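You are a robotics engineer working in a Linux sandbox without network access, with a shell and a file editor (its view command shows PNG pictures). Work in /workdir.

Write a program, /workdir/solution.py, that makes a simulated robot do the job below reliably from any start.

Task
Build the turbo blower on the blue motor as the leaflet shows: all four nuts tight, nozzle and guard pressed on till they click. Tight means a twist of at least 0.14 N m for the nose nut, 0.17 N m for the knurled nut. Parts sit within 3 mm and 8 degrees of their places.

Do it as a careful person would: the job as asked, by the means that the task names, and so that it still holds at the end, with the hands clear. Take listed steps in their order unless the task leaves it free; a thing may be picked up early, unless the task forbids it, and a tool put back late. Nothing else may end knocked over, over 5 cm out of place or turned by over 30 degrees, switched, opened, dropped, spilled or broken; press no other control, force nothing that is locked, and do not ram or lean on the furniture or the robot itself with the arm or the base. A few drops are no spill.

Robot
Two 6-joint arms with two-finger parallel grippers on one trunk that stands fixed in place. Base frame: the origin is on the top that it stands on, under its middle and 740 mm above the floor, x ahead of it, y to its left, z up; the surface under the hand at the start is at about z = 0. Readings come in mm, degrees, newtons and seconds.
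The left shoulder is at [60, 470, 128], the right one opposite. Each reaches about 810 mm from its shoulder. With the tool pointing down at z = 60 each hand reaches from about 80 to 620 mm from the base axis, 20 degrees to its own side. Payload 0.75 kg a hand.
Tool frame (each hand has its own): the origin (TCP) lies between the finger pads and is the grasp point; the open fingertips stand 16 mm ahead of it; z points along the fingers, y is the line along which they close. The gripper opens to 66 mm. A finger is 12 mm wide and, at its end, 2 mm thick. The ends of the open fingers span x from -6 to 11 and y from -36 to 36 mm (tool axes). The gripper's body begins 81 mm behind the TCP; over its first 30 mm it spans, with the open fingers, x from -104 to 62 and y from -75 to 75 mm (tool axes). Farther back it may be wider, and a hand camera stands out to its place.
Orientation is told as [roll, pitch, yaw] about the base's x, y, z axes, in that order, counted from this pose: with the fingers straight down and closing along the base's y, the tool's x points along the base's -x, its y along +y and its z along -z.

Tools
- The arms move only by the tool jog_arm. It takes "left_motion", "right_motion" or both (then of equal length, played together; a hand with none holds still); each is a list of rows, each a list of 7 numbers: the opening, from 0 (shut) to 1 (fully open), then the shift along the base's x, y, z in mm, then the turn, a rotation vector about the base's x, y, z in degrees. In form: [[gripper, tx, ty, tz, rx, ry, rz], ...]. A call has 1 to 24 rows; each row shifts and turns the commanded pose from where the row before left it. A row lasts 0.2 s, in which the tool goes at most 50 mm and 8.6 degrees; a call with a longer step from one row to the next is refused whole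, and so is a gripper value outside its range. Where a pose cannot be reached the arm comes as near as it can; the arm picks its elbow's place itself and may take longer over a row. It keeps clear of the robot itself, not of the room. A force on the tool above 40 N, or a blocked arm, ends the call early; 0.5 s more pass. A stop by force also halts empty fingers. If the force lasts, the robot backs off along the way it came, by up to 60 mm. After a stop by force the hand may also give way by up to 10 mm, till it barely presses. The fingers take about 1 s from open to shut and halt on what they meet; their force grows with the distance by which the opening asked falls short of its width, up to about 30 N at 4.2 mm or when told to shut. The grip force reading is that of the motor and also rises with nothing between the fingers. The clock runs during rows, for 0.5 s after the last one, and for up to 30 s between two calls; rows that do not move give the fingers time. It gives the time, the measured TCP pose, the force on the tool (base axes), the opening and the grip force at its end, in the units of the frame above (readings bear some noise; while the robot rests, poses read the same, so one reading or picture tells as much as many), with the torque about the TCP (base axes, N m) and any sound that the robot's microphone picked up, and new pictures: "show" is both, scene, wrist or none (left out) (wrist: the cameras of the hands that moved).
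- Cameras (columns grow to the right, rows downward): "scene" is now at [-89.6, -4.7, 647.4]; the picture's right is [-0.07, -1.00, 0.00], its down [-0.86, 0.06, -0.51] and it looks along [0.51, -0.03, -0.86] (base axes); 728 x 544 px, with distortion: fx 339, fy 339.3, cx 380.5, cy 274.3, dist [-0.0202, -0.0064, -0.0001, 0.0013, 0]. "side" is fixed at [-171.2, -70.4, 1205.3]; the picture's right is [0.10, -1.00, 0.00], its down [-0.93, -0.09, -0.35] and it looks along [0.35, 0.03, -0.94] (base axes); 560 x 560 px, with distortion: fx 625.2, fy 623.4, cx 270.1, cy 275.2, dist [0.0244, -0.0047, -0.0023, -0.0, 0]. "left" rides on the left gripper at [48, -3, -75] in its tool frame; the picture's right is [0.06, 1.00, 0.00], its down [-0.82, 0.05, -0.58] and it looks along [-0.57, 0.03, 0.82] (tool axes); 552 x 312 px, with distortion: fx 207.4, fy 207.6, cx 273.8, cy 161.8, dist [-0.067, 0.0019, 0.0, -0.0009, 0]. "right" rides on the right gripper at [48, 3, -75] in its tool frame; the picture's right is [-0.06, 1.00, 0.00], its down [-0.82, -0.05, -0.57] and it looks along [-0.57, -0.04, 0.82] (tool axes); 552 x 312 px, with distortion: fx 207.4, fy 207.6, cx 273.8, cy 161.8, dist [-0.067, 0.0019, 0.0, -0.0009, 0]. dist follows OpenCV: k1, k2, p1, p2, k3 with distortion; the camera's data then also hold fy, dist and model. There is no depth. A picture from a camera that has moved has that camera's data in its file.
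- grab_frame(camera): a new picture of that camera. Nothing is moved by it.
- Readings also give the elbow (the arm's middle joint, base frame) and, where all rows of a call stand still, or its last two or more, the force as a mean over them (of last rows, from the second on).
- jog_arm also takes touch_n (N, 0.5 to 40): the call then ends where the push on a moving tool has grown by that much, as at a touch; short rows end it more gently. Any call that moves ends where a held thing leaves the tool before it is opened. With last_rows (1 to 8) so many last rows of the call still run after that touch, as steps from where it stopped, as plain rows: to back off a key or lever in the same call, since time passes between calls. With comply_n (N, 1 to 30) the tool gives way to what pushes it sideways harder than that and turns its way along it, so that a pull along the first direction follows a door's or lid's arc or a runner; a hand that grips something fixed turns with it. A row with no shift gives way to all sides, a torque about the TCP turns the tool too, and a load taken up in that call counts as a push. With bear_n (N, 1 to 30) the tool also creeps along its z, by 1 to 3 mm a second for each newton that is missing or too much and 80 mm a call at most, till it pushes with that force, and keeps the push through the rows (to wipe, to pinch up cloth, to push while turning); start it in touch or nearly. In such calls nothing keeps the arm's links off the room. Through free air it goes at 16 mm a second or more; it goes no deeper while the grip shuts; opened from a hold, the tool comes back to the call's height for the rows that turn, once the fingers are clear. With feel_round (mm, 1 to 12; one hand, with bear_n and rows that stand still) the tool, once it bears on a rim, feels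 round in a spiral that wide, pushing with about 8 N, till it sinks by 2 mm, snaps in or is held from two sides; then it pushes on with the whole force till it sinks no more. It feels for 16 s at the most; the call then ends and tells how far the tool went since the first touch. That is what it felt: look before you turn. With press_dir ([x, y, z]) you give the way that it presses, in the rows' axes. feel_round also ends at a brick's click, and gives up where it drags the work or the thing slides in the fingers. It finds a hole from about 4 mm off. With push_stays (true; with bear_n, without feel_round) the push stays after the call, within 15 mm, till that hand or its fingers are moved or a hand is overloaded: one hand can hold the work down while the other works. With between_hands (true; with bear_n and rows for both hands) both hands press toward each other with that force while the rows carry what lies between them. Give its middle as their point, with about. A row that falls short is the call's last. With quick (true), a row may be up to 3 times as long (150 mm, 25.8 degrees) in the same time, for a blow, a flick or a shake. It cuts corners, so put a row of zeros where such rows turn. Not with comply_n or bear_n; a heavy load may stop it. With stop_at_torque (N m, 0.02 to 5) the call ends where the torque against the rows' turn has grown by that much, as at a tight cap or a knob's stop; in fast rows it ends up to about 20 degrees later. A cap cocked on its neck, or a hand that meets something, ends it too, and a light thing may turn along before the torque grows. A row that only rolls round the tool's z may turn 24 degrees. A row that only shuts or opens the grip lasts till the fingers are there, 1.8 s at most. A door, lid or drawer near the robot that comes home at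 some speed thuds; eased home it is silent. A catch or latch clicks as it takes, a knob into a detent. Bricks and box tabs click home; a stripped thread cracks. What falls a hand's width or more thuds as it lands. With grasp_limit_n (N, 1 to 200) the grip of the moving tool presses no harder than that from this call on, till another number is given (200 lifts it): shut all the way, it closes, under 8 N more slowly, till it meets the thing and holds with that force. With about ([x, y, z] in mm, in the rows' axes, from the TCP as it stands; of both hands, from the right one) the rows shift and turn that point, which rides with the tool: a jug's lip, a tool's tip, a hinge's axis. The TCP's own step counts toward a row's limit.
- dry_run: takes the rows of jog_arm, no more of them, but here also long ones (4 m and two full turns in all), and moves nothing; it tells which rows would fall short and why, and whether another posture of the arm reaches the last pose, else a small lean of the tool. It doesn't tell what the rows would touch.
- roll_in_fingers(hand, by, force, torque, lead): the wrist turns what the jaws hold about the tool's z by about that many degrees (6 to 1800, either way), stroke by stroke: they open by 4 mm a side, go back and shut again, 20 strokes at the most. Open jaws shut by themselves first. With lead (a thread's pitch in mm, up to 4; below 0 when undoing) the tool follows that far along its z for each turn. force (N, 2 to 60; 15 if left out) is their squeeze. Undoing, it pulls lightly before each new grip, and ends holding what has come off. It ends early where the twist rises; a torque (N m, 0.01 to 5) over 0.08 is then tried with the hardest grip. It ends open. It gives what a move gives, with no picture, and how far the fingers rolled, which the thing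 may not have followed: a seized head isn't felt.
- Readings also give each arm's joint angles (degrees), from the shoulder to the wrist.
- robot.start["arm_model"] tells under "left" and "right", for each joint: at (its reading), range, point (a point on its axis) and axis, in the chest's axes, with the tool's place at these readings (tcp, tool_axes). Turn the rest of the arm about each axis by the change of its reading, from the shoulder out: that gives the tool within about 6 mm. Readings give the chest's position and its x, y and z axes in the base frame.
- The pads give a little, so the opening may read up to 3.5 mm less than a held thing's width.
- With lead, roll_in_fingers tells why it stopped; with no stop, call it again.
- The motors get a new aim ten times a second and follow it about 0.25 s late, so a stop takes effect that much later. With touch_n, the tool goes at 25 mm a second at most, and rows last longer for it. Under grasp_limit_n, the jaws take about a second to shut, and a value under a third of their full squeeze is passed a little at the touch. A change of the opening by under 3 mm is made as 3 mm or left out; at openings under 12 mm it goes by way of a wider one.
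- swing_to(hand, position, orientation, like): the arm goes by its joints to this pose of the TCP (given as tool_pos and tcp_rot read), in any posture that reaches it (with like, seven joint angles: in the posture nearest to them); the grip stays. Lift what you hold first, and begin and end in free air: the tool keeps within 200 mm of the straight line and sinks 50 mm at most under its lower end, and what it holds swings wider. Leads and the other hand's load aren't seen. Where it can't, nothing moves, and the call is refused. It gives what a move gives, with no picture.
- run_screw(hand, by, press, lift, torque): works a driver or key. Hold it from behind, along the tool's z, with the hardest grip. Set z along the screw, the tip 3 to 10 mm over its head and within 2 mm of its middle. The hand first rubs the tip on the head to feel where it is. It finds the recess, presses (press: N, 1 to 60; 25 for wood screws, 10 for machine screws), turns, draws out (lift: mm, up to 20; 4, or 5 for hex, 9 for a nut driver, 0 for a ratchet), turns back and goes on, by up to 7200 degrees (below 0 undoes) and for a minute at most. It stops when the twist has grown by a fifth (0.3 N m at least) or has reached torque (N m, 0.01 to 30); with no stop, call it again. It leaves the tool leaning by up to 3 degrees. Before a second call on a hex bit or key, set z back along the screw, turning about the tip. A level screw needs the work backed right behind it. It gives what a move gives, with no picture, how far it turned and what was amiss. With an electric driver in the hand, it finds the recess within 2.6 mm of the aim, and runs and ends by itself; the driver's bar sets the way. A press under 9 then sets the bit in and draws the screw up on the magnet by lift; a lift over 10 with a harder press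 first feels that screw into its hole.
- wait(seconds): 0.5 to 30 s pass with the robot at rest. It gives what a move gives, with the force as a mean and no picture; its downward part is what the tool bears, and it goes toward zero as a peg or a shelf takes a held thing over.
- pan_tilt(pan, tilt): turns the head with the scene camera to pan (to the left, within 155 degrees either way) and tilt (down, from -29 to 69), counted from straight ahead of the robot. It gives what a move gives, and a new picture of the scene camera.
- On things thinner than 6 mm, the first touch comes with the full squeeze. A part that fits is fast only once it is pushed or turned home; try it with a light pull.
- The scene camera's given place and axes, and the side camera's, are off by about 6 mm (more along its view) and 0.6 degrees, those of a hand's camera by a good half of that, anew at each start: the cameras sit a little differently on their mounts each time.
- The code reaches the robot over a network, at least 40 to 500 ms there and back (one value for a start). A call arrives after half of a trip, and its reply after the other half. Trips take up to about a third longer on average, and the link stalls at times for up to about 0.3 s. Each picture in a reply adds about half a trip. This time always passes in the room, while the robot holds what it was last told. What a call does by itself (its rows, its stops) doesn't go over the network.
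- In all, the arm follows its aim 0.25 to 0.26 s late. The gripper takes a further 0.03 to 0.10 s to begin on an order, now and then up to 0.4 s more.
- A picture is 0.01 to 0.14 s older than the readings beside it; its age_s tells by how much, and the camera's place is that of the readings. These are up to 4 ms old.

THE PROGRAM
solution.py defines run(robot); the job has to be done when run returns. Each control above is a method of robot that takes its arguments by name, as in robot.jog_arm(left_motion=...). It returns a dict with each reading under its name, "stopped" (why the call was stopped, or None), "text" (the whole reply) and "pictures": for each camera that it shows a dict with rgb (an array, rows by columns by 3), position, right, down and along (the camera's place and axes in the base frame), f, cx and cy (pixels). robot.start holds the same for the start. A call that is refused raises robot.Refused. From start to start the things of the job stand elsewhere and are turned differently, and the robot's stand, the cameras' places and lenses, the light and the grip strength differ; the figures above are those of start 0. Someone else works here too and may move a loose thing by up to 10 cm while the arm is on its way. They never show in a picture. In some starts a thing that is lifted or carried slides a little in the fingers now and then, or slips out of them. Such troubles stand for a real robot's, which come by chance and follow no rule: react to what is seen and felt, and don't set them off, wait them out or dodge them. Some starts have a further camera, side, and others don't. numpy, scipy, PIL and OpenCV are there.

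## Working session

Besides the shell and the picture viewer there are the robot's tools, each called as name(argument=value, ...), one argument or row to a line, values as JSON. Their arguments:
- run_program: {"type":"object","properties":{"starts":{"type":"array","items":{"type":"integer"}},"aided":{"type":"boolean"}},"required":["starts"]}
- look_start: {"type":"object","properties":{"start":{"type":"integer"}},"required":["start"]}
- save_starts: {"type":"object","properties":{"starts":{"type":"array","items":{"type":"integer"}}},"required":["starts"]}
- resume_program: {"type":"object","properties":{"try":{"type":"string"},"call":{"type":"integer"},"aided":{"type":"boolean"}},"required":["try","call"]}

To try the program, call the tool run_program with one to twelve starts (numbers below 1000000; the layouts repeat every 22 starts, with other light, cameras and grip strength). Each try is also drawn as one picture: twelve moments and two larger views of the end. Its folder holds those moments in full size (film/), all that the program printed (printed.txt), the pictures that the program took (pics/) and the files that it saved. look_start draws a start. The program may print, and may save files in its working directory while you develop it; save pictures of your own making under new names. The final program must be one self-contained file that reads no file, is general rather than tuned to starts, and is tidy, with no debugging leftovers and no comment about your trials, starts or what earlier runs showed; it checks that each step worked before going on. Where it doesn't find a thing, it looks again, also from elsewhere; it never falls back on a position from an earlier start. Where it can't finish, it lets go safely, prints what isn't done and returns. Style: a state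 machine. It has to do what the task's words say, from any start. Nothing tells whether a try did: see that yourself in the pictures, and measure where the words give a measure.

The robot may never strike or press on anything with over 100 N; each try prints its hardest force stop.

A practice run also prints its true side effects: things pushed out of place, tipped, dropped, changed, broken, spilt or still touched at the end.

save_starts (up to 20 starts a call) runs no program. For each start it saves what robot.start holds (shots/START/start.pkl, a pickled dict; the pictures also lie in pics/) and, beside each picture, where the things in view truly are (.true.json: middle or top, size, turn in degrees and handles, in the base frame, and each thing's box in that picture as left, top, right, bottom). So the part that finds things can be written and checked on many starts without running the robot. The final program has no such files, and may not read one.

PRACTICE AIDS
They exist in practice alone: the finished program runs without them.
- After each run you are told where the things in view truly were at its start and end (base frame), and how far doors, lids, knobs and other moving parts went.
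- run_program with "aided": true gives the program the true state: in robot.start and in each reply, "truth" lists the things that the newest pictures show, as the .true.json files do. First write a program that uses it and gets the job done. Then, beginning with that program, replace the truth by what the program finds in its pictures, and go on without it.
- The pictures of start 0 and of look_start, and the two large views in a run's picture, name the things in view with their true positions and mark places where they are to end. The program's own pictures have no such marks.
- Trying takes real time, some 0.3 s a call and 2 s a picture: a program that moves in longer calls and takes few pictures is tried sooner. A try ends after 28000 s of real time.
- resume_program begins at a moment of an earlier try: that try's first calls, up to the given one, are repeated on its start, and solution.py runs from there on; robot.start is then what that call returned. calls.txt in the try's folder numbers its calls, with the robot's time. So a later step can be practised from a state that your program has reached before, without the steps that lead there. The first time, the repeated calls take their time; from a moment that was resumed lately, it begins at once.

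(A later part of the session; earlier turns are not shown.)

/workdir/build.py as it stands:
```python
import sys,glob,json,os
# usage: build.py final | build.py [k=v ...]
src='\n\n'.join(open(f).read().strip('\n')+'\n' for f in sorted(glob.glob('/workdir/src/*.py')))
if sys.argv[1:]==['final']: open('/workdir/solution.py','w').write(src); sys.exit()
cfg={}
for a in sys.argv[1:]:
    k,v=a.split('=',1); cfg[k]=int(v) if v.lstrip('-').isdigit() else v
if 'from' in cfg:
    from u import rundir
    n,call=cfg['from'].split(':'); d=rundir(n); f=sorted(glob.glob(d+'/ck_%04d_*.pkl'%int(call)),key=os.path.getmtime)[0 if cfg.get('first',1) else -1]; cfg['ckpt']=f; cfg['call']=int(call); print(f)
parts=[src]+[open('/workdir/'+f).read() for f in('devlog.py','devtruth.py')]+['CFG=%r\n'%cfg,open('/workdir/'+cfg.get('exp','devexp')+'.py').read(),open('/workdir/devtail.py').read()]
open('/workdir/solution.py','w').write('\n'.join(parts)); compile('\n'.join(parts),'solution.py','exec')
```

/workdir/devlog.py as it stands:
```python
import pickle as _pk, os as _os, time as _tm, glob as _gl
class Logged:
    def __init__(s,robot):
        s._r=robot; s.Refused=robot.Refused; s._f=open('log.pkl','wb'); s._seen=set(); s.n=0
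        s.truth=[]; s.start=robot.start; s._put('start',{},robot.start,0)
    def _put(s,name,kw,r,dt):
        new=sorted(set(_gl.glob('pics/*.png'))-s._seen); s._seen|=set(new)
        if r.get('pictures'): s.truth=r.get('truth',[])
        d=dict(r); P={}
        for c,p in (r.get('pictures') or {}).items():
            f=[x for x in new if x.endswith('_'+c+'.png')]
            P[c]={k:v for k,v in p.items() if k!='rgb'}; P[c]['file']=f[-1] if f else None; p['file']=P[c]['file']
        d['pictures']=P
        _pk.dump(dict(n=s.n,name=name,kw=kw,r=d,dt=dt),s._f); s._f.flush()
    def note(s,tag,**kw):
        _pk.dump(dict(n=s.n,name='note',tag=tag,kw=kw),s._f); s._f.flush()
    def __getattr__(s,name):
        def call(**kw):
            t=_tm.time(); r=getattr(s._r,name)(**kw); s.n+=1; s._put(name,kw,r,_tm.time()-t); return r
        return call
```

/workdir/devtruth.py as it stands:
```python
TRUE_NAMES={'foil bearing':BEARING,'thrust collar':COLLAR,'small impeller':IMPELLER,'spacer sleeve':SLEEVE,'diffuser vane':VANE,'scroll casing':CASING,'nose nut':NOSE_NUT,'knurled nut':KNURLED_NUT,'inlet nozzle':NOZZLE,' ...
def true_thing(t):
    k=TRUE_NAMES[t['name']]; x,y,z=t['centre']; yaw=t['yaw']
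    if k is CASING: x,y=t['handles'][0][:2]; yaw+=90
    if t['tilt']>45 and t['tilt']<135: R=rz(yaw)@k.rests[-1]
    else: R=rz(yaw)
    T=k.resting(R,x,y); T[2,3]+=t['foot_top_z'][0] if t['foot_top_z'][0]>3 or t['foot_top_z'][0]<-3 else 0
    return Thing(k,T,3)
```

run_program(
  starts=[100,101,102,103,104,105,106,107,108,109,110,111],
)

```text
start 100: the program ran to its end; ended at 1929 s after 821 calls; force stops 1, the hardest at 40 N; side effects: none; picture: runs/055_start100/film.png
truly, at the start (base frame, mm): foil bearing middle [248.0, 153.0, 11.0], turned -88.0 degrees; thrust collar middle [445.0, 67.0, 8.0], turned 86.0 degrees; small impeller middle [279.0, 339.0, 23.0], turned 178.0 degrees; spacer sleeve middle [346.0, -141.0, 8.0], turned -12.0 degrees; diffuser vane middle [417.0, 123.0, 12.0], turned -147.0 degrees; diffuser vane middle [208.0, 202.0, 12.0], turned -10.0 degrees; diffuser vane middle [184.0, 64.0, 12.0], turned -165.0 degrees; diffuser vane middle [175.0, 156.0, 12.0], turned -164.0 degrees; diffuser vane middle [58.0, 257.0, 12.0], turned -130.0 degrees; diffuser vane middle [424.0, 448.0, 12.0], turned -169.0 degrees; diffuser vane middle [313.0, 149.0, 12.0], turned -11.0 degrees; scroll casing middle [504.0, -164.0, 35.0], turned 148.0 degrees; nose nut middle [169.0, -252.0, 10.0], turned 74.0 degrees; knurled nut middle [257.0, -346.0, 9.0], turned -23.0 degrees; knurled nut middle [186.0, -105.0, 9.0], turned 30.0 degrees; knurled nut middle [34.0, -330.0, 9.0], turned 86.0 degrees
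truly, at the end (base frame, mm): foil bearing middle [320.0, 0.0, 59.0], turned -23.0 degrees; thrust collar middle [320.0, 0.0, 78.0], turned -168.0 degrees; small impeller middle [320.0, 0.0, 108.0], turned 114.0 degrees; spacer sleeve middle [320.0, 0.0, 138.0], turned -31.0 degrees; diffuser vane middle [342.0, 47.0, 88.0], turned 124.0 degrees; diffuser vane middle [297.0, 47.0, 88.0], turned 176.0 degrees; diffuser vane middle [279.0, -33.0, 88.0], turned -81.0 degrees; diffuser vane middle [361.0, -32.0, 88.0], turned 22.0 degrees; diffuser vane middle [371.0, 12.0, 88.0], turned 73.0 degrees; diffuser vane middle [320.0, -52.0, 88.0], turned -30.0 degrees; diffuser vane middle [269.0, 11.0, 88.0], turned -133.0 degrees; scroll casing middle [315.0, -8.0, 119.0], turned -90.0 degrees; nose nut middle [320.0, 0.0, 158.0], turned 18.0 degrees; knurled nut middle [341.0, -77.0, 131.0], turned 168.0 degrees; knurled nut middle [259.0, 52.0, 131.0], turned -49.0 degrees; knurled nut middle [386.0, 46.0, 131.0], turned 78.0 degrees
All parts are fitted: nose nut 0.27 N m, knurled nut 0.33 N m, knurled nut 0.32 N m, knurled nut 0.40 N m, nozzle clicked, guard clicked.

start 101: the program ran to its end; ended at 1741 s after 775 calls; force stops 0; side effects: none; picture: runs/055_start101/film.png
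truly, at the start (base frame, mm): foil bearing middle [238.0, 196.0, 11.0], turned 54.0 degrees; thrust collar middle [449.0, 396.0, 8.0], turned 69.0 degrees; small impeller middle [286.0, 430.0, 23.0], turned -91.0 degrees; spacer sleeve middle [181.0, -18.0, 8.0], turned -155.0 degrees; diffuser vane middle [339.0, 171.0, 12.0], turned 41.0 degrees; diffuser vane middle [187.0, 314.0, 12.0], turned -30.0 degrees; diffuser vane middle [185.0, 30.0, 12.0], turned 14.0 degrees; diffuser vane middle [266.0, 154.0, 12.0], turned 169.0 degrees; diffuser vane middle [271.0, 310.0, 12.0], turned 3.0 degrees; diffuser vane middle [286.0, 242.0, 12.0], turned 81.0 degrees; diffuser vane middle [312.0, -148.0, 12.0], turned -13.0 degrees; scroll casing middle [312.0, -303.0, 35.0], turned -117.0 degrees; nose nut middle [107.0, 103.0, 10.0], turned -159.0 degrees; knurled nut middle [430.0, -75.0, 9.0], turned 120.0 degrees; knurled nut middle [190.0, -93.0, 9.0], turned 171.0 degrees; knurled nut middle [104.0, -350.0, 9.0], turned 112.0 degrees
truly, at the end (base frame, mm): foil bearing middle [320.0, 0.0, 59.0], turned -83.0 degrees; small impeller middle [320.0, 0.0, 108.0], turned 132.0 degrees; spacer sleeve middle [320.0, 0.0, 138.0], turned -164.0 degrees; diffuser vane middle [269.0, 11.0, 88.0], turned -133.0 degrees; diffuser vane middle [371.0, 11.0, 88.0], turned 73.0 degrees; diffuser vane middle [361.0, -32.0, 88.0], turned 21.0 degrees; diffuser vane middle [297.0, 47.0, 88.0], turned 176.0 degrees; diffuser vane middle [343.0, 47.0, 88.0], turned 124.0 degrees; diffuser vane middle [279.0, -32.0, 88.0], turned -82.0 degrees; diffuser vane middle [320.0, -52.0, 88.0], turned -30.0 degrees; scroll casing middle [317.0, -9.0, 119.0], turned -90.0 degrees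; nose nut middle [320.0, 0.0, 158.0], turned -135.0 degrees; knurled nut middle [259.0, 51.0, 131.0], turned 125.0 degrees; knurled nut middle [341.0, -77.0, 131.0], turned 119.0 degrees; knurled nut middle [386.0, 46.0, 131.0], turned 132.0 degrees; inlet nozzle middle [321.0, 0.0, 163.0], turned -21.0 degrees
All parts are fitted: nose nut 0.27 N m, knurled nut 0.37 N m, knurled nut 0.38 N m, knurled nut 0.36 N m, nozzle clicked, guard clicked.

start 102: the program ran to its end; ended at 1661 s after 714 calls; force stops 0; side effects: none; picture: runs/055_start102/film.png
truly, at the start (base frame, mm): foil bearing middle [196.0, -134.0, 11.0], turned -57.0 degrees; thrust collar middle [246.0, 257.0, 8.0], turned -86.0 degrees; small impeller middle [200.0, 356.0, 23.0], turned -50.0 degrees; spacer sleeve middle [329.0, 271.0, 8.0], turned -130.0 degrees; diffuser vane middle [314.0, 332.0, 12.0], turned -44.0 degrees; diffuser vane middle [472.0, 398.0, 12.0], turned -18.0 degrees; diffuser vane middle [282.0, 147.0, 12.0], turned 142.0 degrees; diffuser vane middle [173.0, 103.0, 12.0], turned -73.0 degrees; diffuser vane middle [472.0, 248.0, 12.0], turned -162.0 degrees; diffuser vane middle [448.0, 86.0, 12.0], turned -136.0 degrees; diffuser vane middle [157.0, 6.0, 12.0], turned -131.0 degrees; scroll casing middle [515.0, -154.0, 35.0], turned 54.0 degrees; nose nut middle [216.0, 15.0, 10.0], turned 113.0 degrees; knurled nut middle [499.0, -454.0, 9.0], turned -157.0 degrees; knurled nut middle [358.0, -159.0, 9.0], turned -173.0 degrees; knurled nut middle [108.0, -353.0, 9.0], turned -19.0 degrees
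truly, at the end (base frame, mm): foil bearing middle [320.0, 50.0, 59.0], turned -58.0 degrees; thrust collar middle [320.0, 50.0, 78.0], turned -150.0 degrees; small impeller middle [320.0, 50.0, 108.0], turned 49.0 degrees; spacer sleeve middle [320.0, 50.0, 138.0], turned -121.0 degrees; diffuser vane middle [297.0, 97.0, 88.0], turned 176.0 degrees; diffuser vane middle [361.0, 17.0, 88.0], turned 21.0 degrees; diffuser vane middle [343.0, 97.0, 88.0], turned 125.0 degrees; diffuser vane middle [269.0, 61.0, 88.0], turned -133.0 degrees; diffuser vane middle [320.0, -2.0, 88.0], turned -30.0 degrees; diffuser vane middle [371.0, 62.0, 88.0], turned 73.0 degrees; scroll casing middle [316.0, 42.0, 119.0], turned -90.0 degrees; nose nut middle [320.0, 50.0, 158.0], turned 123.0 degrees; knurled nut middle [341.0, -27.0, 131.0], turned -79.0 degrees; knurled nut middle [259.0, 101.0, 131.0], turned 135.0 degrees; knurled nut middle [386.0, 96.0, 131.0], turned 106.0 degrees; inlet nozzle middle [320.0, 51.0, 163.0], turned -111.0 degrees
All parts are fitted: nose nut 0.27 N m, knurled nut 0.39 N m, knurled nut 0.36 N m, knurled nut 0.34 N m, nozzle clicked, guard clicked.

start 103: the program ran to its end; ended at 2034 s after 767 calls; force stops 0; side effects: none; picture: runs/055_start103/film.png
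truly, at the start (base frame, mm): foil bearing middle [467.0, 166.0, 11.0], turned -52.0 degrees; thrust collar middle [202.0, -158.0, 8.0], turned -59.0 degrees; small impeller middle [445.0, 14.0, 23.0], turned -125.0 degrees; spacer sleeve middle [156.0, 52.0, 8.0], turned 72.0 degrees; diffuser vane middle [253.0, 158.0, 12.0], turned 106.0 degrees; diffuser vane middle [319.0, 194.0, 12.0], turned -103.0 degrees; diffuser vane middle [434.0, 107.0, 12.0], turned 64.0 degrees; diffuser vane middle [461.0, 371.0, 12.0], turned 78.0 degrees; diffuser vane middle [197.0, 279.0, 12.0], turned 166.0 degrees; diffuser vane middle [227.0, 23.0, 12.0], turned 81.0 degrees; diffuser vane middle [185.0, 232.0, 12.0], turned -125.0 degrees; scroll casing middle [474.0, -210.0, 35.0], turned 173.0 degrees; nose nut middle [85.0, -160.0, 10.0], turned 74.0 degrees; knurled nut middle [480.0, -358.0, 9.0], turned 163.0 degrees; knurled nut middle [256.0, -352.0, 9.0], turned -48.0 degrees; knurled nut middle [463.0, -480.0, 9.0], turned -166.0 degrees
truly, at the end (base frame, mm): thrust collar middle [320.0, -50.0, 78.0], turned -135.0 degrees; small impeller middle [320.0, -50.0, 108.0], turned -82.0 degrees; spacer sleeve middle [320.0, -50.0, 138.0], turned 143.0 degrees; diffuser vane middle [371.0, -38.0, 88.0], turned 73.0 degrees; diffuser vane middle [279.0, -82.0, 88.0], turned -82.0 degrees; diffuser vane middle [298.0, -3.0, 88.0], turned 176.0 degrees; diffuser vane middle [342.0, -3.0, 88.0], turned 124.0 degrees; diffuser vane middle [269.0, -39.0, 88.0], turned -133.0 degrees; diffuser vane middle [320.0, -102.0, 88.0], turned -29.0 degrees; diffuser vane middle [361.0, -83.0, 88.0], turned 22.0 degrees; scroll casing middle [316.0, -58.0, 119.0], turned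 -90.0 degrees; nose nut middle [320.0, -50.0, 158.0], turned 96.0 degrees; knurled nut middle [259.0, 1.0, 131.0], turned 82.0 degrees; knurled nut middle [386.0, -4.0, 131.0], turned -153.0 degrees; knurled nut middle [341.0, -127.0, 131.0], turned -66.0 degrees; inlet nozzle middle [320.0, -50.0, 163.0], turned -5.0 degrees
All parts are fitted: nose nut 0.27 N m, knurled nut 0.34 N m, knurled nut 0.32 N m, knurled nut 0.34 N m, nozzle clicked, guard clicked.

start 104: the program ran to its end; ended at 2448 s after 938 calls; force stops 1, the hardest at 40 N; side effects: none; picture: runs/055_start104/film.png
truly, at the start (base frame, mm): foil bearing middle [169.0, 313.0, 11.0], turned 171.0 degrees; thrust collar middle [435.0, -48.0, 8.0], turned 89.0 degrees; small impeller middle [305.0, 441.0, 23.0], turned -16.0 degrees; spacer sleeve middle [226.0, 211.0, 8.0], turned 177.0 degrees; diffuser vane middle [484.0, 127.0, 12.0], turned 86.0 degrees; diffuser vane middle [207.0, 77.0, 12.0], turned -124.0 degrees; diffuser vane middle [419.0, 234.0, 12.0], turned -65.0 degrees; diffuser vane middle [298.0, 62.0, 12.0], turned -70.0 degrees; diffuser vane middle [477.0, 418.0, 12.0], turned 37.0 degrees; diffuser vane middle [330.0, 59.0, 12.0], turned 95.0 degrees; diffuser vane middle [286.0, 256.0, 12.0], turned -156.0 degrees; scroll casing middle [392.0, -327.0, 35.0], turned -165.0 degrees; nose nut middle [377.0, -174.0, 10.0], turned -17.0 degrees; knurled nut middle [148.0, -71.0, 9.0], turned -154.0 degrees; knurled nut middle [216.0, -112.0, 9.0], turned -158.0 degrees; knurled nut middle [142.0, -255.0, 9.0], turned 95.0 degrees
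truly, at the end (base frame, mm): foil bearing middle [320.0, -50.0, 59.0], turned -26.0 degrees; thrust collar middle [320.0, -50.0, 78.0], turned 126.0 degrees; small impeller middle [320.0, -50.0, 108.0], turned -3.0 degrees; spacer sleeve middle [320.0, -50.0, 138.0], turned -21.0 degrees; diffuser vane middle [279.0, -82.0, 88.0], turned -81.0 degrees; diffuser vane middle [297.0, -3.0, 88.0], turned 176.0 degrees; diffuser vane middle [342.0, -3.0, 88.0], turned 124.0 degrees; diffuser vane middle [320.0, -102.0, 88.0], turned -30.0 degrees; diffuser vane middle [361.0, -82.0, 88.0], turned 22.0 degrees; diffuser vane middle [370.0, -39.0, 88.0], turned 73.0 degrees; diffuser vane middle [269.0, -38.0, 88.0], turned -133.0 degrees; scroll casing middle [316.0, -58.0, 119.0], turned -90.0 degrees; nose nut middle [320.0, -50.0, 158.0], turned -106.0 degrees; knurled nut middle [259.0, 2.0, 131.0], turned 79.0 degrees; knurled nut middle [386.0, -4.0, 131.0], turned 175.0 degrees; knurled nut middle [341.0, -127.0, 131.0], turned -178.0 degrees
All parts are fitted: nose nut 0.29 N m, knurled nut 0.36 N m, knurled nut 0.35 N m, knurled nut 0.40 N m, nozzle clicked, guard clicked.

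start 105: the program ran to its end; ended at 1893 s after 844 calls; force stops 1, the hardest at 55 N; side effects: none; picture: runs/055_start105/film.png
truly, at the start (base frame, mm): foil bearing middle [189.0, 333.0, 11.0], turned 126.0 degrees; thrust collar middle [361.0, 53.0, 8.0], turned 72.0 degrees; small impeller middle [393.0, 383.0, 23.0], turned 17.0 degrees; spacer sleeve middle [374.0, -14.0, 8.0], turned 153.0 degrees; diffuser vane middle [129.0, 250.0, 12.0], turned -73.0 degrees; diffuser vane middle [256.0, 150.0, 12.0], turned 163.0 degrees; diffuser vane middle [219.0, 46.0, 12.0], turned 16.0 degrees; diffuser vane middle [172.0, 139.0, 12.0], turned -6.0 degrees; diffuser vane middle [157.0, -75.0, 12.0], turned 133.0 degrees; diffuser vane middle [100.0, -80.0, 12.0], turned 63.0 degrees; diffuser vane middle [101.0, -143.0, 12.0], turned 86.0 degrees; scroll casing middle [406.0, -221.0, 35.0], turned 11.0 degrees; nose nut middle [251.0, 90.0, 10.0], turned -74.0 degrees; knurled nut middle [188.0, -509.0, 9.0], turned -61.0 degrees; knurled nut middle [253.0, -254.0, 9.0], turned 69.0 degrees; knurled nut middle [428.0, -445.0, 9.0], turned -55.0 degrees
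truly, at the end (base frame, mm): foil bearing middle [270.0, -50.0, 59.0], turned -24.0 degrees; thrust collar middle [270.0, -50.0, 78.0], turned 162.0 degrees; small impeller middle [270.0, -50.0, 108.0], turned -119.0 degrees; spacer sleeve middle [270.0, -50.0, 138.0], turned 166.0 degrees; diffuser vane middle [270.0, -102.0, 88.0], turned -31.0 degrees; diffuser vane middle [248.0, -3.0, 88.0], turned 176.0 degrees; diffuser vane middle [292.0, -3.0, 88.0], turned 124.0 degrees; diffuser vane middle [219.0, -39.0, 88.0], turned -133.0 degrees; diffuser vane middle [311.0, -82.0, 88.0], turned 21.0 degrees; diffuser vane middle [229.0, -82.0, 88.0], turned -81.0 degrees; diffuser vane middle [321.0, -38.0, 88.0], turned 73.0 degrees; scroll casing middle [266.0, -58.0, 119.0], turned -90.0 degrees; nose nut middle [270.0, -50.0, 158.0], turned 128.0 degrees; knurled nut middle [336.0, -4.0, 131.0], turned -145.0 degrees; knurled nut middle [209.0, 2.0, 131.0], turned -1.0 degrees; knurled nut middle [291.0, -127.0, 131.0], turned 43.0 degrees
All parts are fitted: nose nut 0.32 N m, knurled nut 0.36 N m, knurled nut 0.36 N m, knurled nut 0.35 N m, nozzle clicked, guard clicked.

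start 106: the program ran to its end; ended at 1857 s after 749 calls; force stops 0; side effects: none; picture: runs/055_start106/film.png
truly, at the start (base frame, mm): foil bearing middle [449.0, 351.0, 11.0], turned -141.0 degrees; thrust collar middle [216.0, 280.0, 8.0], turned -5.0 degrees; small impeller middle [330.0, 562.0, 23.0], turned 160.0 degrees; spacer sleeve middle [240.0, -68.0, 8.0], turned -81.0 degrees; diffuser vane middle [407.0, 162.0, 12.0], turned -33.0 degrees; diffuser vane middle [161.0, 389.0, 12.0], turned 114.0 degrees; diffuser vane middle [349.0, 160.0, 12.0], turned -78.0 degrees; diffuser vane middle [485.0, -20.0, 12.0], turned -155.0 degrees; diffuser vane middle [197.0, 165.0, 12.0], turned 24.0 degrees; diffuser vane middle [276.0, 277.0, 12.0], turned -99.0 degrees; diffuser vane middle [491.0, -68.0, 12.0], turned 127.0 degrees; scroll casing middle [359.0, -226.0, 35.0], turned -10.0 degrees; nose nut middle [215.0, 79.0, 10.0], turned -157.0 degrees; knurled nut middle [122.0, -213.0, 9.0], turned -144.0 degrees; knurled nut middle [166.0, -348.0, 9.0], turned -50.0 degrees; knurled nut middle [396.0, -349.0, 9.0], turned 111.0 degrees
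truly, at the end (base frame, mm): foil bearing middle [320.0, 50.0, 59.0], turned -142.0 degrees; thrust collar middle [320.0, 50.0, 78.0], turned 81.0 degrees; small impeller middle [320.0, 50.0, 108.0], turned -142.0 degrees; spacer sleeve middle [320.0, 50.0, 138.0], turned 123.0 degrees; diffuser vane middle [320.0, -2.0, 88.0], turned -30.0 degrees; diffuser vane middle [270.0, 61.0, 88.0], turned -133.0 degrees; diffuser vane middle [361.0, 18.0, 88.0], turned 21.0 degrees; diffuser vane middle [279.0, 18.0, 88.0], turned -81.0 degrees; diffuser vane middle [371.0, 61.0, 88.0], turned 73.0 degrees; diffuser vane middle [298.0, 97.0, 88.0], turned 176.0 degrees; diffuser vane middle [343.0, 97.0, 88.0], turned 124.0 degrees; scroll casing middle [316.0, 42.0, 119.0], turned -90.0 degrees; nose nut middle [320.0, 50.0, 158.0], turned 165.0 degrees; knurled nut middle [341.0, -27.0, 131.0], turned -49.0 degrees; knurled nut middle [259.0, 101.0, 131.0], turned -165.0 degrees; knurled nut middle [386.0, 96.0, 131.0], turned -49.0 degrees
All parts are fitted: nose nut 0.34 N m, knurled nut 0.48 N m, knurled nut 0.36 N m, knurled nut 0.42 N m, nozzle clicked, guard clicked.

start 107: the program ran to its end; ended at 1703 s after 741 calls; force stops 0; side effects: none; picture: runs/055_start107/film.png
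truly, at the start (base frame, mm): foil bearing middle [270.0, -109.0, 11.0], turned -30.0 degrees; thrust collar middle [131.0, 98.0, 8.0], turned -109.0 degrees; small impeller middle [301.0, 239.0, 23.0], turned 171.0 degrees; spacer sleeve middle [458.0, 363.0, 8.0], turned -12.0 degrees; diffuser vane middle [285.0, 424.0, 12.0], turned -168.0 degrees; diffuser vane middle [233.0, 335.0, 12.0], turned -108.0 degrees; diffuser vane middle [190.0, 390.0, 12.0], turned 87.0 degrees; diffuser vane middle [221.0, 258.0, 12.0], turned 150.0 degrees; diffuser vane middle [222.0, 175.0, 12.0], turned -13.0 degrees; diffuser vane middle [317.0, 526.0, 12.0], turned -84.0 degrees; diffuser vane middle [422.0, 75.0, 12.0], turned -64.0 degrees; scroll casing middle [414.0, -242.0, 35.0], turned 13.0 degrees; nose nut middle [225.0, -249.0, 10.0], turned -161.0 degrees; knurled nut middle [472.0, -90.0, 9.0], turned 138.0 degrees; knurled nut middle [80.0, -42.0, 9.0], turned 117.0 degrees; knurled nut middle [325.0, -88.0, 9.0], turned -139.0 degrees
truly, at the end (base frame, mm): foil bearing middle [320.0, 50.0, 59.0], turned -16.0 degrees; small impeller middle [320.0, 50.0, 108.0], turned 64.0 degrees; spacer sleeve middle [320.0, 50.0, 138.0], turned -122.0 degrees; diffuser vane middle [361.0, 17.0, 88.0], turned 21.0 degrees; diffuser vane middle [269.0, 61.0, 88.0], turned -133.0 degrees; diffuser vane middle [320.0, -2.0, 88.0], turned -30.0 degrees; diffuser vane middle [371.0, 61.0, 88.0], turned 73.0 degrees; diffuser vane middle [279.0, 18.0, 88.0], turned -82.0 degrees; diffuser vane middle [298.0, 97.0, 88.0], turned 177.0 degrees; diffuser vane middle [343.0, 97.0, 88.0], turned 124.0 degrees; scroll casing middle [316.0, 42.0, 119.0], turned -90.0 degrees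; nose nut middle [320.0, 50.0, 158.0], turned -115.0 degrees; knurled nut middle [341.0, -27.0, 131.0], turned -122.0 degrees; knurled nut middle [386.0, 96.0, 131.0], turned 20.0 degrees; knurled nut middle [259.0, 101.0, 131.0], turned 93.0 degrees; inlet nozzle middle [320.0, 51.0, 163.0], turned 99.0 degrees
All parts are fitted: nose nut 0.27 N m, knurled nut 0.36 N m, knurled nut 0.38 N m, knurled nut 0.35 N m, nozzle clicked, guard clicked.

start 108: the program ran to its end; ended at 1763 s after 714 calls; force stops 0; side effects: none; picture: runs/055_start108/film.png
truly, at the start (base frame, mm): foil bearing middle [293.0, 297.0, 11.0], turned 2.0 degrees; thrust collar middle [505.0, 7.0, 8.0], turned -158.0 degrees; small impeller middle [258.0, 491.0, 23.0], turned 10.0 degrees; spacer sleeve middle [329.0, 384.0, 8.0], turned -83.0 degrees; diffuser vane middle [59.0, 135.0, 12.0], turned -124.0 degrees; diffuser vane middle [484.0, 314.0, 12.0], turned 8.0 degrees; diffuser vane middle [317.0, 246.0, 12.0], turned -57.0 degrees; diffuser vane middle [218.0, 222.0, 12.0], turned -115.0 degrees; diffuser vane middle [135.0, 302.0, 12.0], turned -27.0 degrees; diffuser vane middle [331.0, 503.0, 12.0], turned -18.0 degrees; diffuser vane middle [466.0, 106.0, 12.0], turned -87.0 degrees; scroll casing middle [446.0, -124.0, 35.0], turned -173.0 degrees; nose nut middle [138.0, -155.0, 10.0], turned -44.0 degrees; knurled nut middle [224.0, -87.0, 9.0], turned 141.0 degrees; knurled nut middle [213.0, -141.0, 9.0], turned 70.0 degrees; knurled nut middle [151.0, 108.0, 9.0], turned 155.0 degrees
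truly, at the end (base frame, mm): foil bearing middle [320.0, 50.0, 59.0], turned -1.0 degrees; thrust collar middle [320.0, 50.0, 78.0], turned -83.0 degrees; small impeller middle [320.0, 50.0, 108.0], turned 51.0 degrees; diffuser vane middle [343.0, 97.0, 88.0], turned 124.0 degrees; diffuser vane middle [370.0, 62.0, 88.0], turned 72.0 degrees; diffuser vane middle [280.0, 18.0, 88.0], turned -81.0 degrees; diffuser vane middle [361.0, 18.0, 88.0], turned 22.0 degrees; diffuser vane middle [269.0, 61.0, 88.0], turned -133.0 degrees; diffuser vane middle [297.0, 97.0, 88.0], turned 176.0 degrees; diffuser vane middle [320.0, -2.0, 88.0], turned -31.0 degrees; scroll casing middle [316.0, 42.0, 119.0], turned -90.0 degrees; nose nut middle [320.0, 50.0, 158.0], turned 40.0 degrees; knurled nut middle [341.0, -27.0, 131.0], turned 104.0 degrees; knurled nut middle [385.0, 96.0, 131.0], turned -103.0 degrees; knurled nut middle [259.0, 102.0, 131.0], turned 60.0 degrees; inlet nozzle middle [320.0, 51.0, 163.0], turned -45.0 degrees
All parts are fitted: nose nut 0.30 N m, knurled nut 0.32 N m, knurled nut 0.29 N m, knurled nut 0.34 N m, nozzle clicked, guard clicked.

start 109: the program ran to its end; ended at 1947 s after 666 calls; force stops 0; side effects: none; picture: runs/055_start109/film.png
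truly, at the start (base frame, mm): foil bearing middle [452.0, 94.0, 11.0], turned -2.0 degrees; thrust collar middle [186.0, 496.0, 8.0], turned 87.0 degrees; small impeller middle [140.0, 93.0, 23.0], turned 162.0 degrees; spacer sleeve middle [476.0, 237.0, 8.0], turned 124.0 degrees; diffuser vane middle [424.0, 273.0, 12.0], turned 59.0 degrees; diffuser vane middle [505.0, 40.0, 12.0], turned -80.0 degrees; diffuser vane middle [464.0, 506.0, 12.0], turned 79.0 degrees; diffuser vane middle [284.0, 406.0, 12.0], turned 28.0 degrees; diffuser vane middle [226.0, 250.0, 12.0], turned -81.0 degrees; diffuser vane middle [438.0, 169.0, 12.0], turned 170.0 degrees; diffuser vane middle [298.0, 325.0, 12.0], turned -35.0 degrees; scroll casing middle [386.0, -147.0, 35.0], turned -96.0 degrees; nose nut middle [266.0, 215.0, 10.0], turned 53.0 degrees; knurled nut middle [189.0, -16.0, 9.0], turned 62.0 degrees; knurled nut middle [358.0, -337.0, 9.0], turned 31.0 degrees; knurled nut middle [451.0, -285.0, 9.0], turned 86.0 degrees
truly, at the end (base frame, mm): foil bearing middle [320.0, 50.0, 59.0], turned -4.0 degrees; thrust collar middle [320.0, 50.0, 78.0], turned 119.0 degrees; small impeller middle [320.0, 50.0, 108.0], turned 39.0 degrees; spacer sleeve middle [320.0, 50.0, 138.0], turned -179.0 degrees; diffuser vane middle [320.0, -2.0, 88.0], turned -30.0 degrees; diffuser vane middle [280.0, 18.0, 88.0], turned -81.0 degrees; diffuser vane middle [361.0, 18.0, 88.0], turned 22.0 degrees; diffuser vane middle [371.0, 61.0, 88.0], turned 73.0 degrees; diffuser vane middle [269.0, 61.0, 88.0], turned -133.0 degrees; diffuser vane middle [298.0, 97.0, 88.0], turned 176.0 degrees; scroll casing middle [317.0, 41.0, 119.0], turned -90.0 degrees; nose nut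 middle [320.0, 50.0, 158.0], turned -174.0 degrees; knurled nut middle [189.0, -16.0, 9.0], turned 62.0 degrees; knurled nut middle [341.0, -27.0, 131.0], turned 130.0 degrees; knurled nut middle [386.0, 96.0, 131.0], turned -59.0 degrees; inlet nozzle middle [320.0, -420.0, 18.0], turned 56.0 degrees
Not finished (the knurled nut is not to be found). Not fitted: 1 knurled nut, 1 nozzle, 1 guard.

start 110: the program ran to its end; ended at 658 s after 164 calls; force stops 0; side effects: none; picture: runs/055_start110/film.png
truly, at the start (base frame, mm): foil bearing middle [425.0, 77.0, 11.0], turned -8.0 degrees; thrust collar middle [322.0, 387.0, 8.0], turned 58.0 degrees; small impeller middle [230.0, 233.0, 23.0], turned 158.0 degrees; spacer sleeve middle [196.0, -67.0, 8.0], turned -18.0 degrees; diffuser vane middle [303.0, 61.0, 12.0], turned 120.0 degrees; diffuser vane middle [298.0, 180.0, 12.0], turned 89.0 degrees; diffuser vane middle [221.0, 117.0, 12.0], turned 32.0 degrees; diffuser vane middle [358.0, 457.0, 12.0], turned 52.0 degrees; diffuser vane middle [317.0, 266.0, 12.0], turned 115.0 degrees; diffuser vane middle [288.0, 119.0, 12.0], turned 63.0 degrees; diffuser vane middle [429.0, 279.0, 12.0], turned -137.0 degrees; scroll casing middle [380.0, -275.0, 35.0], turned 177.0 degrees; nose nut middle [131.0, 196.0, 10.0], turned -84.0 degrees; knurled nut middle [223.0, -298.0, 9.0], turned -41.0 degrees; knurled nut middle [262.0, -202.0, 9.0], turned -178.0 degrees; knurled nut middle [108.0, -344.0, 9.0], turned 106.0 degrees
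truly, at the end (base frame, mm): foil bearing middle [219.0, 115.0, 13.0], turned 16.0 degrees; thrust collar middle [322.0, 387.0, 8.0], turned 58.0 degrees; small impeller middle [195.0, 272.0, 23.0], turned 161.0 degrees; spacer sleeve middle [196.0, -67.0, 8.0], turned -18.0 degrees; diffuser vane middle [303.0, 61.0, 12.0], turned 120.0 degrees; diffuser vane middle [278.0, 190.0, 3.0], turned 73.0 degrees; diffuser vane middle [188.0, 113.0, 3.0], turned 54.0 degrees; diffuser vane middle [358.0, 457.0, 12.0], turned 52.0 degrees; diffuser vane middle [317.0, 266.0, 12.0], turned 115.0 degrees; diffuser vane middle [288.0, 119.0, 12.0], turned 63.0 degrees; diffuser vane middle [429.0, 279.0, 12.0], turned -137.0 degrees; scroll casing middle [380.0, -275.0, 35.0], turned 177.0 degrees; nose nut middle [131.0, 196.0, 10.0], turned -84.0 degrees; knurled nut middle [223.0, -298.0, 9.0], turned -41.0 degrees; knurled nut middle [262.0, -202.0, 9.0], turned -178.0 degrees; knurled nut middle [108.0, -344.0, 9.0], turned 106.0 degrees
Not finished (the foil bearing is not to be found). Not fitted: 1 foil bearing, 1 thrust collar, 7 diffuser vane, 1 impeller, 1 spacer sleeve, 1 nose nut, 1 scroll casing, 3 knurled nut, 1 nozzle, 1 guard.

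start 111: the program ran to its end; ended at 1690 s after 749 calls; force stops 1, the hardest at 40 N; side effects: none; picture: runs/055_start111/film.png
truly, at the start (base frame, mm): foil bearing middle [300.0, 197.0, 11.0], turned -122.0 degrees; thrust collar middle [467.0, 377.0, 8.0], turned -102.0 degrees; small impeller middle [276.0, 372.0, 23.0], turned -131.0 degrees; spacer sleeve middle [264.0, 52.0, 8.0], turned 65.0 degrees; diffuser vane middle [181.0, 23.0, 12.0], turned 171.0 degrees; diffuser vane middle [428.0, 5.0, 3.0], turned 80.0 degrees; diffuser vane middle [235.0, 219.0, 12.0], turned 87.0 degrees; diffuser vane middle [130.0, 176.0, 12.0], turned 89.0 degrees; diffuser vane middle [481.0, 135.0, 12.0], turned 123.0 degrees; diffuser vane middle [424.0, 74.0, 12.0], turned -97.0 degrees; diffuser vane middle [490.0, 46.0, 12.0], turned 9.0 degrees; scroll casing middle [363.0, -255.0, 35.0], turned -129.0 degrees; nose nut middle [124.0, -84.0, 10.0], turned -153.0 degrees; knurled nut middle [198.0, -56.0, 9.0], turned 124.0 degrees; knurled nut middle [73.0, -107.0, 9.0], turned 33.0 degrees; knurled nut middle [106.0, -215.0, 9.0], turned 101.0 degrees
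truly, at the end (base frame, mm): foil bearing middle [320.0, -50.0, 59.0], turned 133.0 degrees; small impeller middle [320.0, -50.0, 108.0], turned -44.0 degrees; spacer sleeve middle [320.0, -50.0, 138.0], turned 120.0 degrees; diffuser vane middle [371.0, -38.0, 88.0], turned 73.0 degrees; diffuser vane middle [320.0, -102.0, 88.0], turned -29.0 degrees; diffuser vane middle [269.0, -39.0, 88.0], turned -133.0 degrees; diffuser vane middle [361.0, -82.0, 88.0], turned 21.0 degrees; diffuser vane middle [298.0, -3.0, 88.0], turned 177.0 degrees; diffuser vane middle [343.0, -3.0, 88.0], turned 125.0 degrees; diffuser vane middle [279.0, -82.0, 88.0], turned -81.0 degrees; scroll casing middle [316.0, -58.0, 119.0], turned -90.0 degrees; nose nut middle [320.0, -50.0, 158.0], turned -178.0 degrees; knurled nut middle [386.0, -4.0, 131.0], turned 127.0 degrees; knurled nut middle [341.0, -127.0, 131.0], turned 114.0 degrees; knurled nut middle [259.0, 1.0, 131.0], turned 4.0 degrees; inlet nozzle middle [320.0, -49.0, 163.0], turned -95.0 degrees
All parts are fitted: nose nut 0.32 N m, knurled nut 0.44 N m, knurled nut 0.39 N m, knurled nut 0.44 N m, nozzle clicked, guard clicked.
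```

```bash
cd /workdir
ls runs/055_start110/pics | tr '\n' ' ' | cut -c1-1500; python build.py
```

```text
000_left.json 000_left.png 000_right.json 000_right.png 000_scene.json 000_scene.png 000_side.json 000_side.png 006_scene.json 006_scene.png 007_left.json 007_left.png 009_left.json 009_left.png 010_left.json 010_left.png 012_left.json 012_left.png 014_left.json 014_left.png 016_left.json 016_left.png 017_left.json 017_left.png 021_left.json 021_left.png 026_left.json 026_left.png 027_left.json 027_left.png 028_left.json 028_left.png 033_right.json 033_right.png 035_right.json 035_right.png 036_right.json 036_right.png 038_right.json 038_right.png 040_right.json 040_right.png 041_right.json 041_right.png 044_right.json 044_right.png 046_right.json 046_right.png 047_right.json 047_right.png 049_right.json 049_right.png 050_right.json 050_right.png 054_scene.json 054_scene.png 055_scene.json 055_scene.png 056_left.json 056_left.png 057_left.json 057_left.png 062_left.json 062_left.png 063_left.json 063_left.png 068_scene.json 068_scene.png 070_right.json 070_right.png 072_scene.json 072_scene.png 074_left.json 074_left.png 076_left.json 076_left.png 077_left.json 077_left.png 079_left.json 079_left.png 086_left.json 086_left.png 093_scene.json 093_scene.png 095_right.json 095_right.png 096_scene.json 096_scene.png 097_right.json 097_right.png 098_scene.json 098_scene.png 100_scene.json 100_scene.png 101_left.json 101_left.png 102_left.json 102_left.png 103_left.json 103_left.png 106_right.json 106_right.png 108_left.json 108_left.png 111_right.json 111_right.png 112_right.json 
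```

View /workdir/runs/055_start110/film.png

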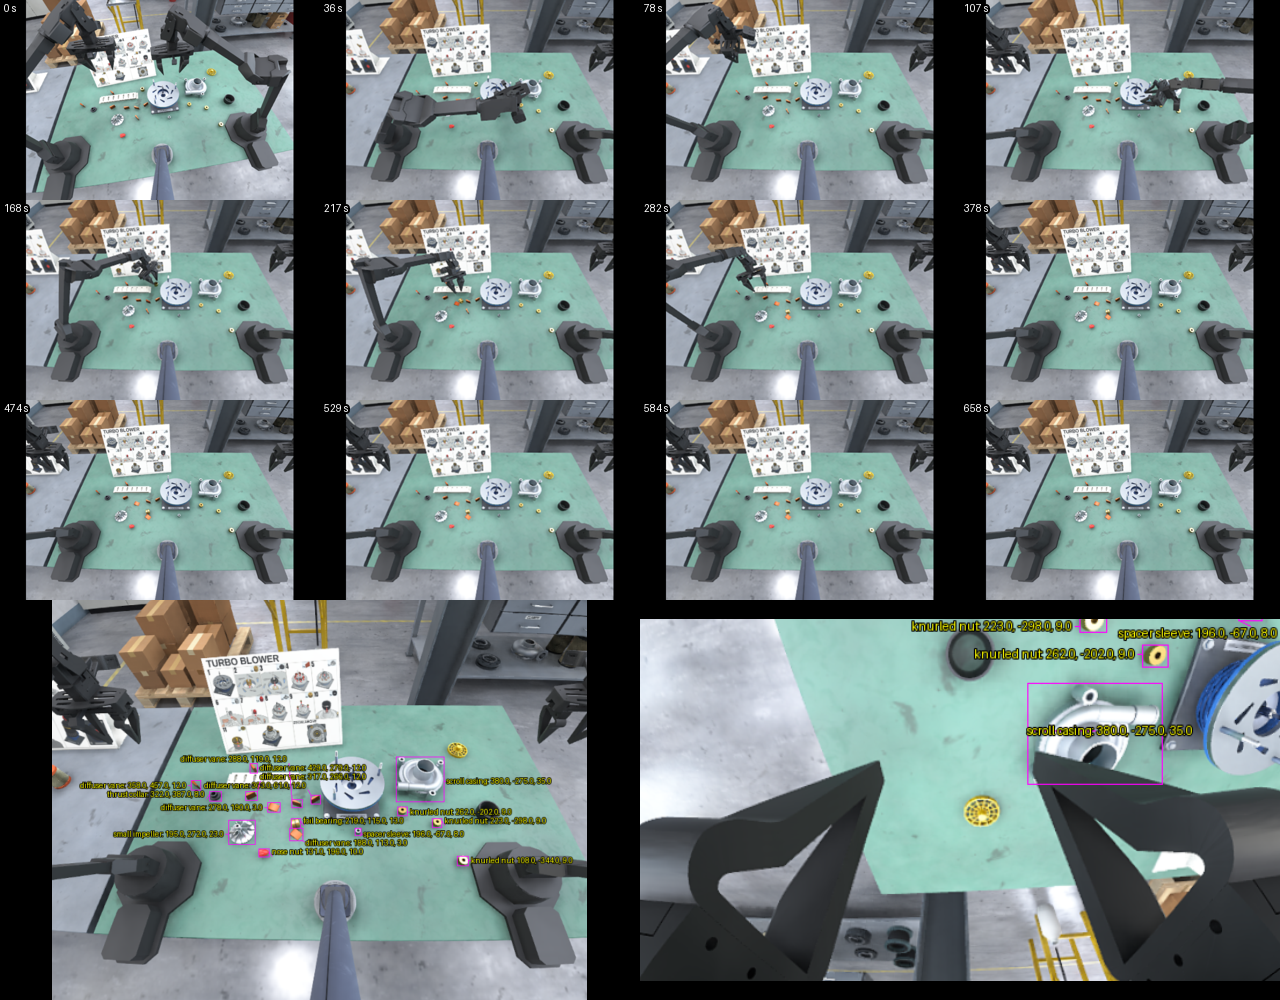

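run_program(
  starts=[109,110,104,105],
  aided=true,
)

```text
start 109: the program ran to its end; ended at 2048 s after 760 calls; force stops 0; side effects: none; picture: runs/056_start109/film.png
truly, at the start (base frame, mm): foil bearing middle [452.0, 94.0, 11.0], turned -2.0 degrees; thrust collar middle [186.0, 496.0, 8.0], turned 87.0 degrees; small impeller middle [140.0, 93.0, 23.0], turned 162.0 degrees; spacer sleeve middle [476.0, 237.0, 8.0], turned 124.0 degrees; diffuser vane middle [424.0, 273.0, 12.0], turned 59.0 degrees; diffuser vane middle [505.0, 40.0, 12.0], turned -80.0 degrees; diffuser vane middle [464.0, 506.0, 12.0], turned 79.0 degrees; diffuser vane middle [284.0, 406.0, 12.0], turned 28.0 degrees; diffuser vane middle [226.0, 250.0, 12.0], turned -81.0 degrees; diffuser vane middle [438.0, 169.0, 12.0], turned 170.0 degrees; diffuser vane middle [298.0, 325.0, 12.0], turned -35.0 degrees; scroll casing middle [386.0, -147.0, 35.0], turned -96.0 degrees; nose nut middle [266.0, 215.0, 10.0], turned 53.0 degrees; knurled nut middle [189.0, -16.0, 9.0], turned 62.0 degrees; knurled nut middle [358.0, -337.0, 9.0], turned 31.0 degrees; knurled nut middle [451.0, -285.0, 9.0], turned 86.0 degrees
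truly, at the end (base frame, mm): foil bearing middle [320.0, 50.0, 59.0], turned -5.0 degrees; thrust collar middle [320.0, 50.0, 78.0], turned 115.0 degrees; small impeller middle [320.0, 50.0, 108.0], turned 101.0 degrees; spacer sleeve middle [320.0, 50.0, 138.0], turned -146.0 degrees; diffuser vane middle [342.0, 97.0, 88.0], turned 124.0 degrees; diffuser vane middle [270.0, 62.0, 88.0], turned -133.0 degrees; diffuser vane middle [371.0, 62.0, 88.0], turned 73.0 degrees; diffuser vane middle [280.0, 18.0, 88.0], turned -81.0 degrees; diffuser vane middle [320.0, -2.0, 88.0], turned -30.0 degrees; diffuser vane middle [297.0, 97.0, 88.0], turned 176.0 degrees; scroll casing middle [317.0, 42.0, 119.0], turned -90.0 degrees; nose nut middle [320.0, 50.0, 158.0], turned 104.0 degrees; knurled nut middle [386.0, 96.0, 131.0], turned 113.0 degrees; knurled nut middle [341.0, -27.0, 131.0], turned 149.0 degrees; knurled nut middle [259.0, 101.0, 131.0], turned 31.0 degrees; inlet nozzle middle [321.0, 50.0, 163.0], turned 55.0 degrees
end DONE left 0 built 18 calls 760 [] 0

start 110: the program ran to its end; ended at 2111 s after 964 calls; force stops 0; side effects: none; picture: runs/056_start110/film.png
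truly, at the start (base frame, mm): foil bearing middle [425.0, 77.0, 11.0], turned -8.0 degrees; thrust collar middle [322.0, 387.0, 8.0], turned 58.0 degrees; small impeller middle [230.0, 233.0, 23.0], turned 158.0 degrees; spacer sleeve middle [196.0, -67.0, 8.0], turned -18.0 degrees; diffuser vane middle [303.0, 61.0, 12.0], turned 120.0 degrees; diffuser vane middle [298.0, 180.0, 12.0], turned 89.0 degrees; diffuser vane middle [221.0, 117.0, 12.0], turned 32.0 degrees; diffuser vane middle [358.0, 457.0, 12.0], turned 52.0 degrees; diffuser vane middle [317.0, 266.0, 12.0], turned 115.0 degrees; diffuser vane middle [288.0, 119.0, 12.0], turned 63.0 degrees; diffuser vane middle [429.0, 279.0, 12.0], turned -137.0 degrees; scroll casing middle [380.0, -275.0, 35.0], turned 177.0 degrees; nose nut middle [131.0, 196.0, 10.0], turned -84.0 degrees; knurled nut middle [223.0, -298.0, 9.0], turned -41.0 degrees; knurled nut middle [262.0, -202.0, 9.0], turned -178.0 degrees; knurled nut middle [108.0, -344.0, 9.0], turned 106.0 degrees
truly, at the end (base frame, mm): foil bearing middle [320.0, -50.0, 59.0], turned 31.0 degrees; thrust collar middle [320.0, -50.0, 78.0], turned -146.0 degrees; small impeller middle [320.0, -50.0, 108.0], turned -114.0 degrees; spacer sleeve middle [320.0, -50.0, 138.0], turned 69.0 degrees; diffuser vane middle [361.0, -82.0, 88.0], turned 21.0 degrees; diffuser vane middle [269.0, -39.0, 88.0], turned -133.0 degrees; diffuser vane middle [279.0, -83.0, 88.0], turned -81.0 degrees; diffuser vane middle [371.0, -38.0, 88.0], turned 73.0 degrees; diffuser vane middle [298.0, -3.0, 88.0], turned 176.0 degrees; diffuser vane middle [342.0, -3.0, 88.0], turned 124.0 degrees; scroll casing middle [316.0, -58.0, 119.0], turned -90.0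 degrees; nose nut middle [320.0, -50.0, 158.0], turned -95.0 degrees; knurled nut middle [259.0, 1.0, 131.0], turned -90.0 degrees; knurled nut middle [341.0, -127.0, 131.0], turned 116.0 degrees; knurled nut middle [386.0, -4.0, 131.0], turned -140.0 degrees; inlet nozzle middle [320.0, -49.0, 163.0], turned 47.0 degrees
end DONE left 0 built 18 calls 964 ['#443 the vane does not go into its slot', '#876 stopped in row 7 (right hand): the held '] 2

start 104: the program ran to its end; ended at 1913 s after 727 calls; force stops 0; side effects: none; picture: runs/056_start104/film.png
truly, at the start (base frame, mm): foil bearing middle [169.0, 313.0, 11.0], turned 171.0 degrees; thrust collar middle [435.0, -48.0, 8.0], turned 89.0 degrees; small impeller middle [305.0, 441.0, 23.0], turned -16.0 degrees; spacer sleeve middle [226.0, 211.0, 8.0], turned 177.0 degrees; diffuser vane middle [484.0, 127.0, 12.0], turned 86.0 degrees; diffuser vane middle [207.0, 77.0, 12.0], turned -124.0 degrees; diffuser vane middle [419.0, 234.0, 12.0], turned -65.0 degrees; diffuser vane middle [298.0, 62.0, 12.0], turned -70.0 degrees; diffuser vane middle [477.0, 418.0, 12.0], turned 37.0 degrees; diffuser vane middle [330.0, 59.0, 12.0], turned 95.0 degrees; diffuser vane middle [286.0, 256.0, 12.0], turned -156.0 degrees; scroll casing middle [392.0, -327.0, 35.0], turned -165.0 degrees; nose nut middle [377.0, -174.0, 10.0], turned -17.0 degrees; knurled nut middle [148.0, -71.0, 9.0], turned -154.0 degrees; knurled nut middle [216.0, -112.0, 9.0], turned -158.0 degrees; knurled nut middle [142.0, -255.0, 9.0], turned 95.0 degrees
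truly, at the end (base frame, mm): foil bearing middle [320.0, -50.0, 59.0], turned -24.0 degrees; thrust collar middle [320.0, -49.0, 78.0], turned 103.0 degrees; small impeller middle [320.0, -50.0, 108.0], turned -3.0 degrees; spacer sleeve middle [320.0, -49.0, 138.0], turned 54.0 degrees; diffuser vane middle [371.0, -39.0, 88.0], turned 73.0 degrees; diffuser vane middle [297.0, -3.0, 88.0], turned 176.0 degrees; diffuser vane middle [280.0, -82.0, 88.0], turned -81.0 degrees; diffuser vane middle [320.0, -102.0, 88.0], turned -30.0 degrees; diffuser vane middle [342.0, -3.0, 88.0], turned 124.0 degrees; diffuser vane middle [360.0, -82.0, 88.0], turned 21.0 degrees; diffuser vane middle [269.0, -39.0, 88.0], turned -133.0 degrees; scroll casing middle [316.0, -59.0, 119.0], turned -90.0 degrees; nose nut middle [320.0, -50.0, 158.0], turned -121.0 degrees; knurled nut middle [341.0, -127.0, 131.0], turned -100.0 degrees; knurled nut middle [386.0, -4.0, 131.0], turned -119.0 degrees; knurled nut middle [259.0, 2.0, 131.0], turned 60.0 degrees
end DONE left 0 built 18 calls 727 ['#136 the left arm does not come to its aim'] 1

start 105: the program ran to its end; ended at 1724 s after 773 calls; force stops 1, the hardest at 40 N; side effects: none; picture: runs/056_start105/film.png
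truly, at the start (base frame, mm): foil bearing middle [189.0, 333.0, 11.0], turned 126.0 degrees; thrust collar middle [361.0, 53.0, 8.0], turned 72.0 degrees; small impeller middle [393.0, 383.0, 23.0], turned 17.0 degrees; spacer sleeve middle [374.0, -14.0, 8.0], turned 153.0 degrees; diffuser vane middle [129.0, 250.0, 12.0], turned -73.0 degrees; diffuser vane middle [256.0, 150.0, 12.0], turned 163.0 degrees; diffuser vane middle [219.0, 46.0, 12.0], turned 16.0 degrees; diffuser vane middle [172.0, 139.0, 12.0], turned -6.0 degrees; diffuser vane middle [157.0, -75.0, 12.0], turned 133.0 degrees; diffuser vane middle [100.0, -80.0, 12.0], turned 63.0 degrees; diffuser vane middle [101.0, -143.0, 12.0], turned 86.0 degrees; scroll casing middle [406.0, -221.0, 35.0], turned 11.0 degrees; nose nut middle [251.0, 90.0, 10.0], turned -74.0 degrees; knurled nut middle [188.0, -509.0, 9.0], turned -61.0 degrees; knurled nut middle [253.0, -254.0, 9.0], turned 69.0 degrees; knurled nut middle [428.0, -445.0, 9.0], turned -55.0 degrees
truly, at the end (base frame, mm): foil bearing middle [270.0, -50.0, 59.0], turned 49.0 degrees; thrust collar middle [270.0, -50.0, 78.0], turned 163.0 degrees; small impeller middle [270.0, -50.0, 108.0], turned -43.0 degrees; spacer sleeve middle [270.0, -50.0, 138.0], turned 166.0 degrees; diffuser vane middle [270.0, -102.0, 88.0], turned -31.0 degrees; diffuser vane middle [247.0, -3.0, 88.0], turned 176.0 degrees; diffuser vane middle [293.0, -3.0, 88.0], turned 124.0 degrees; diffuser vane middle [219.0, -38.0, 88.0], turned -133.0 degrees; diffuser vane middle [230.0, -82.0, 88.0], turned -81.0 degrees; diffuser vane middle [311.0, -82.0, 88.0], turned 22.0 degrees; diffuser vane middle [321.0, -38.0, 88.0], turned 73.0 degrees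; scroll casing middle [265.0, -58.0, 119.0], turned -90.0 degrees; nose nut middle [270.0, -50.0, 158.0], turned -94.0 degrees; knurled nut middle [336.0, -4.0, 131.0], turned -143.0 degrees; knurled nut middle [291.0, -127.0, 131.0], turned -162.0 degrees; knurled nut middle [209.0, 2.0, 131.0], turned -106.0 degrees
end DONE left 0 built 18 calls 773 ['#266 the fingers have not closed on the diffu', '#317 stopped in row 9 (left hand): the force '] 2
```

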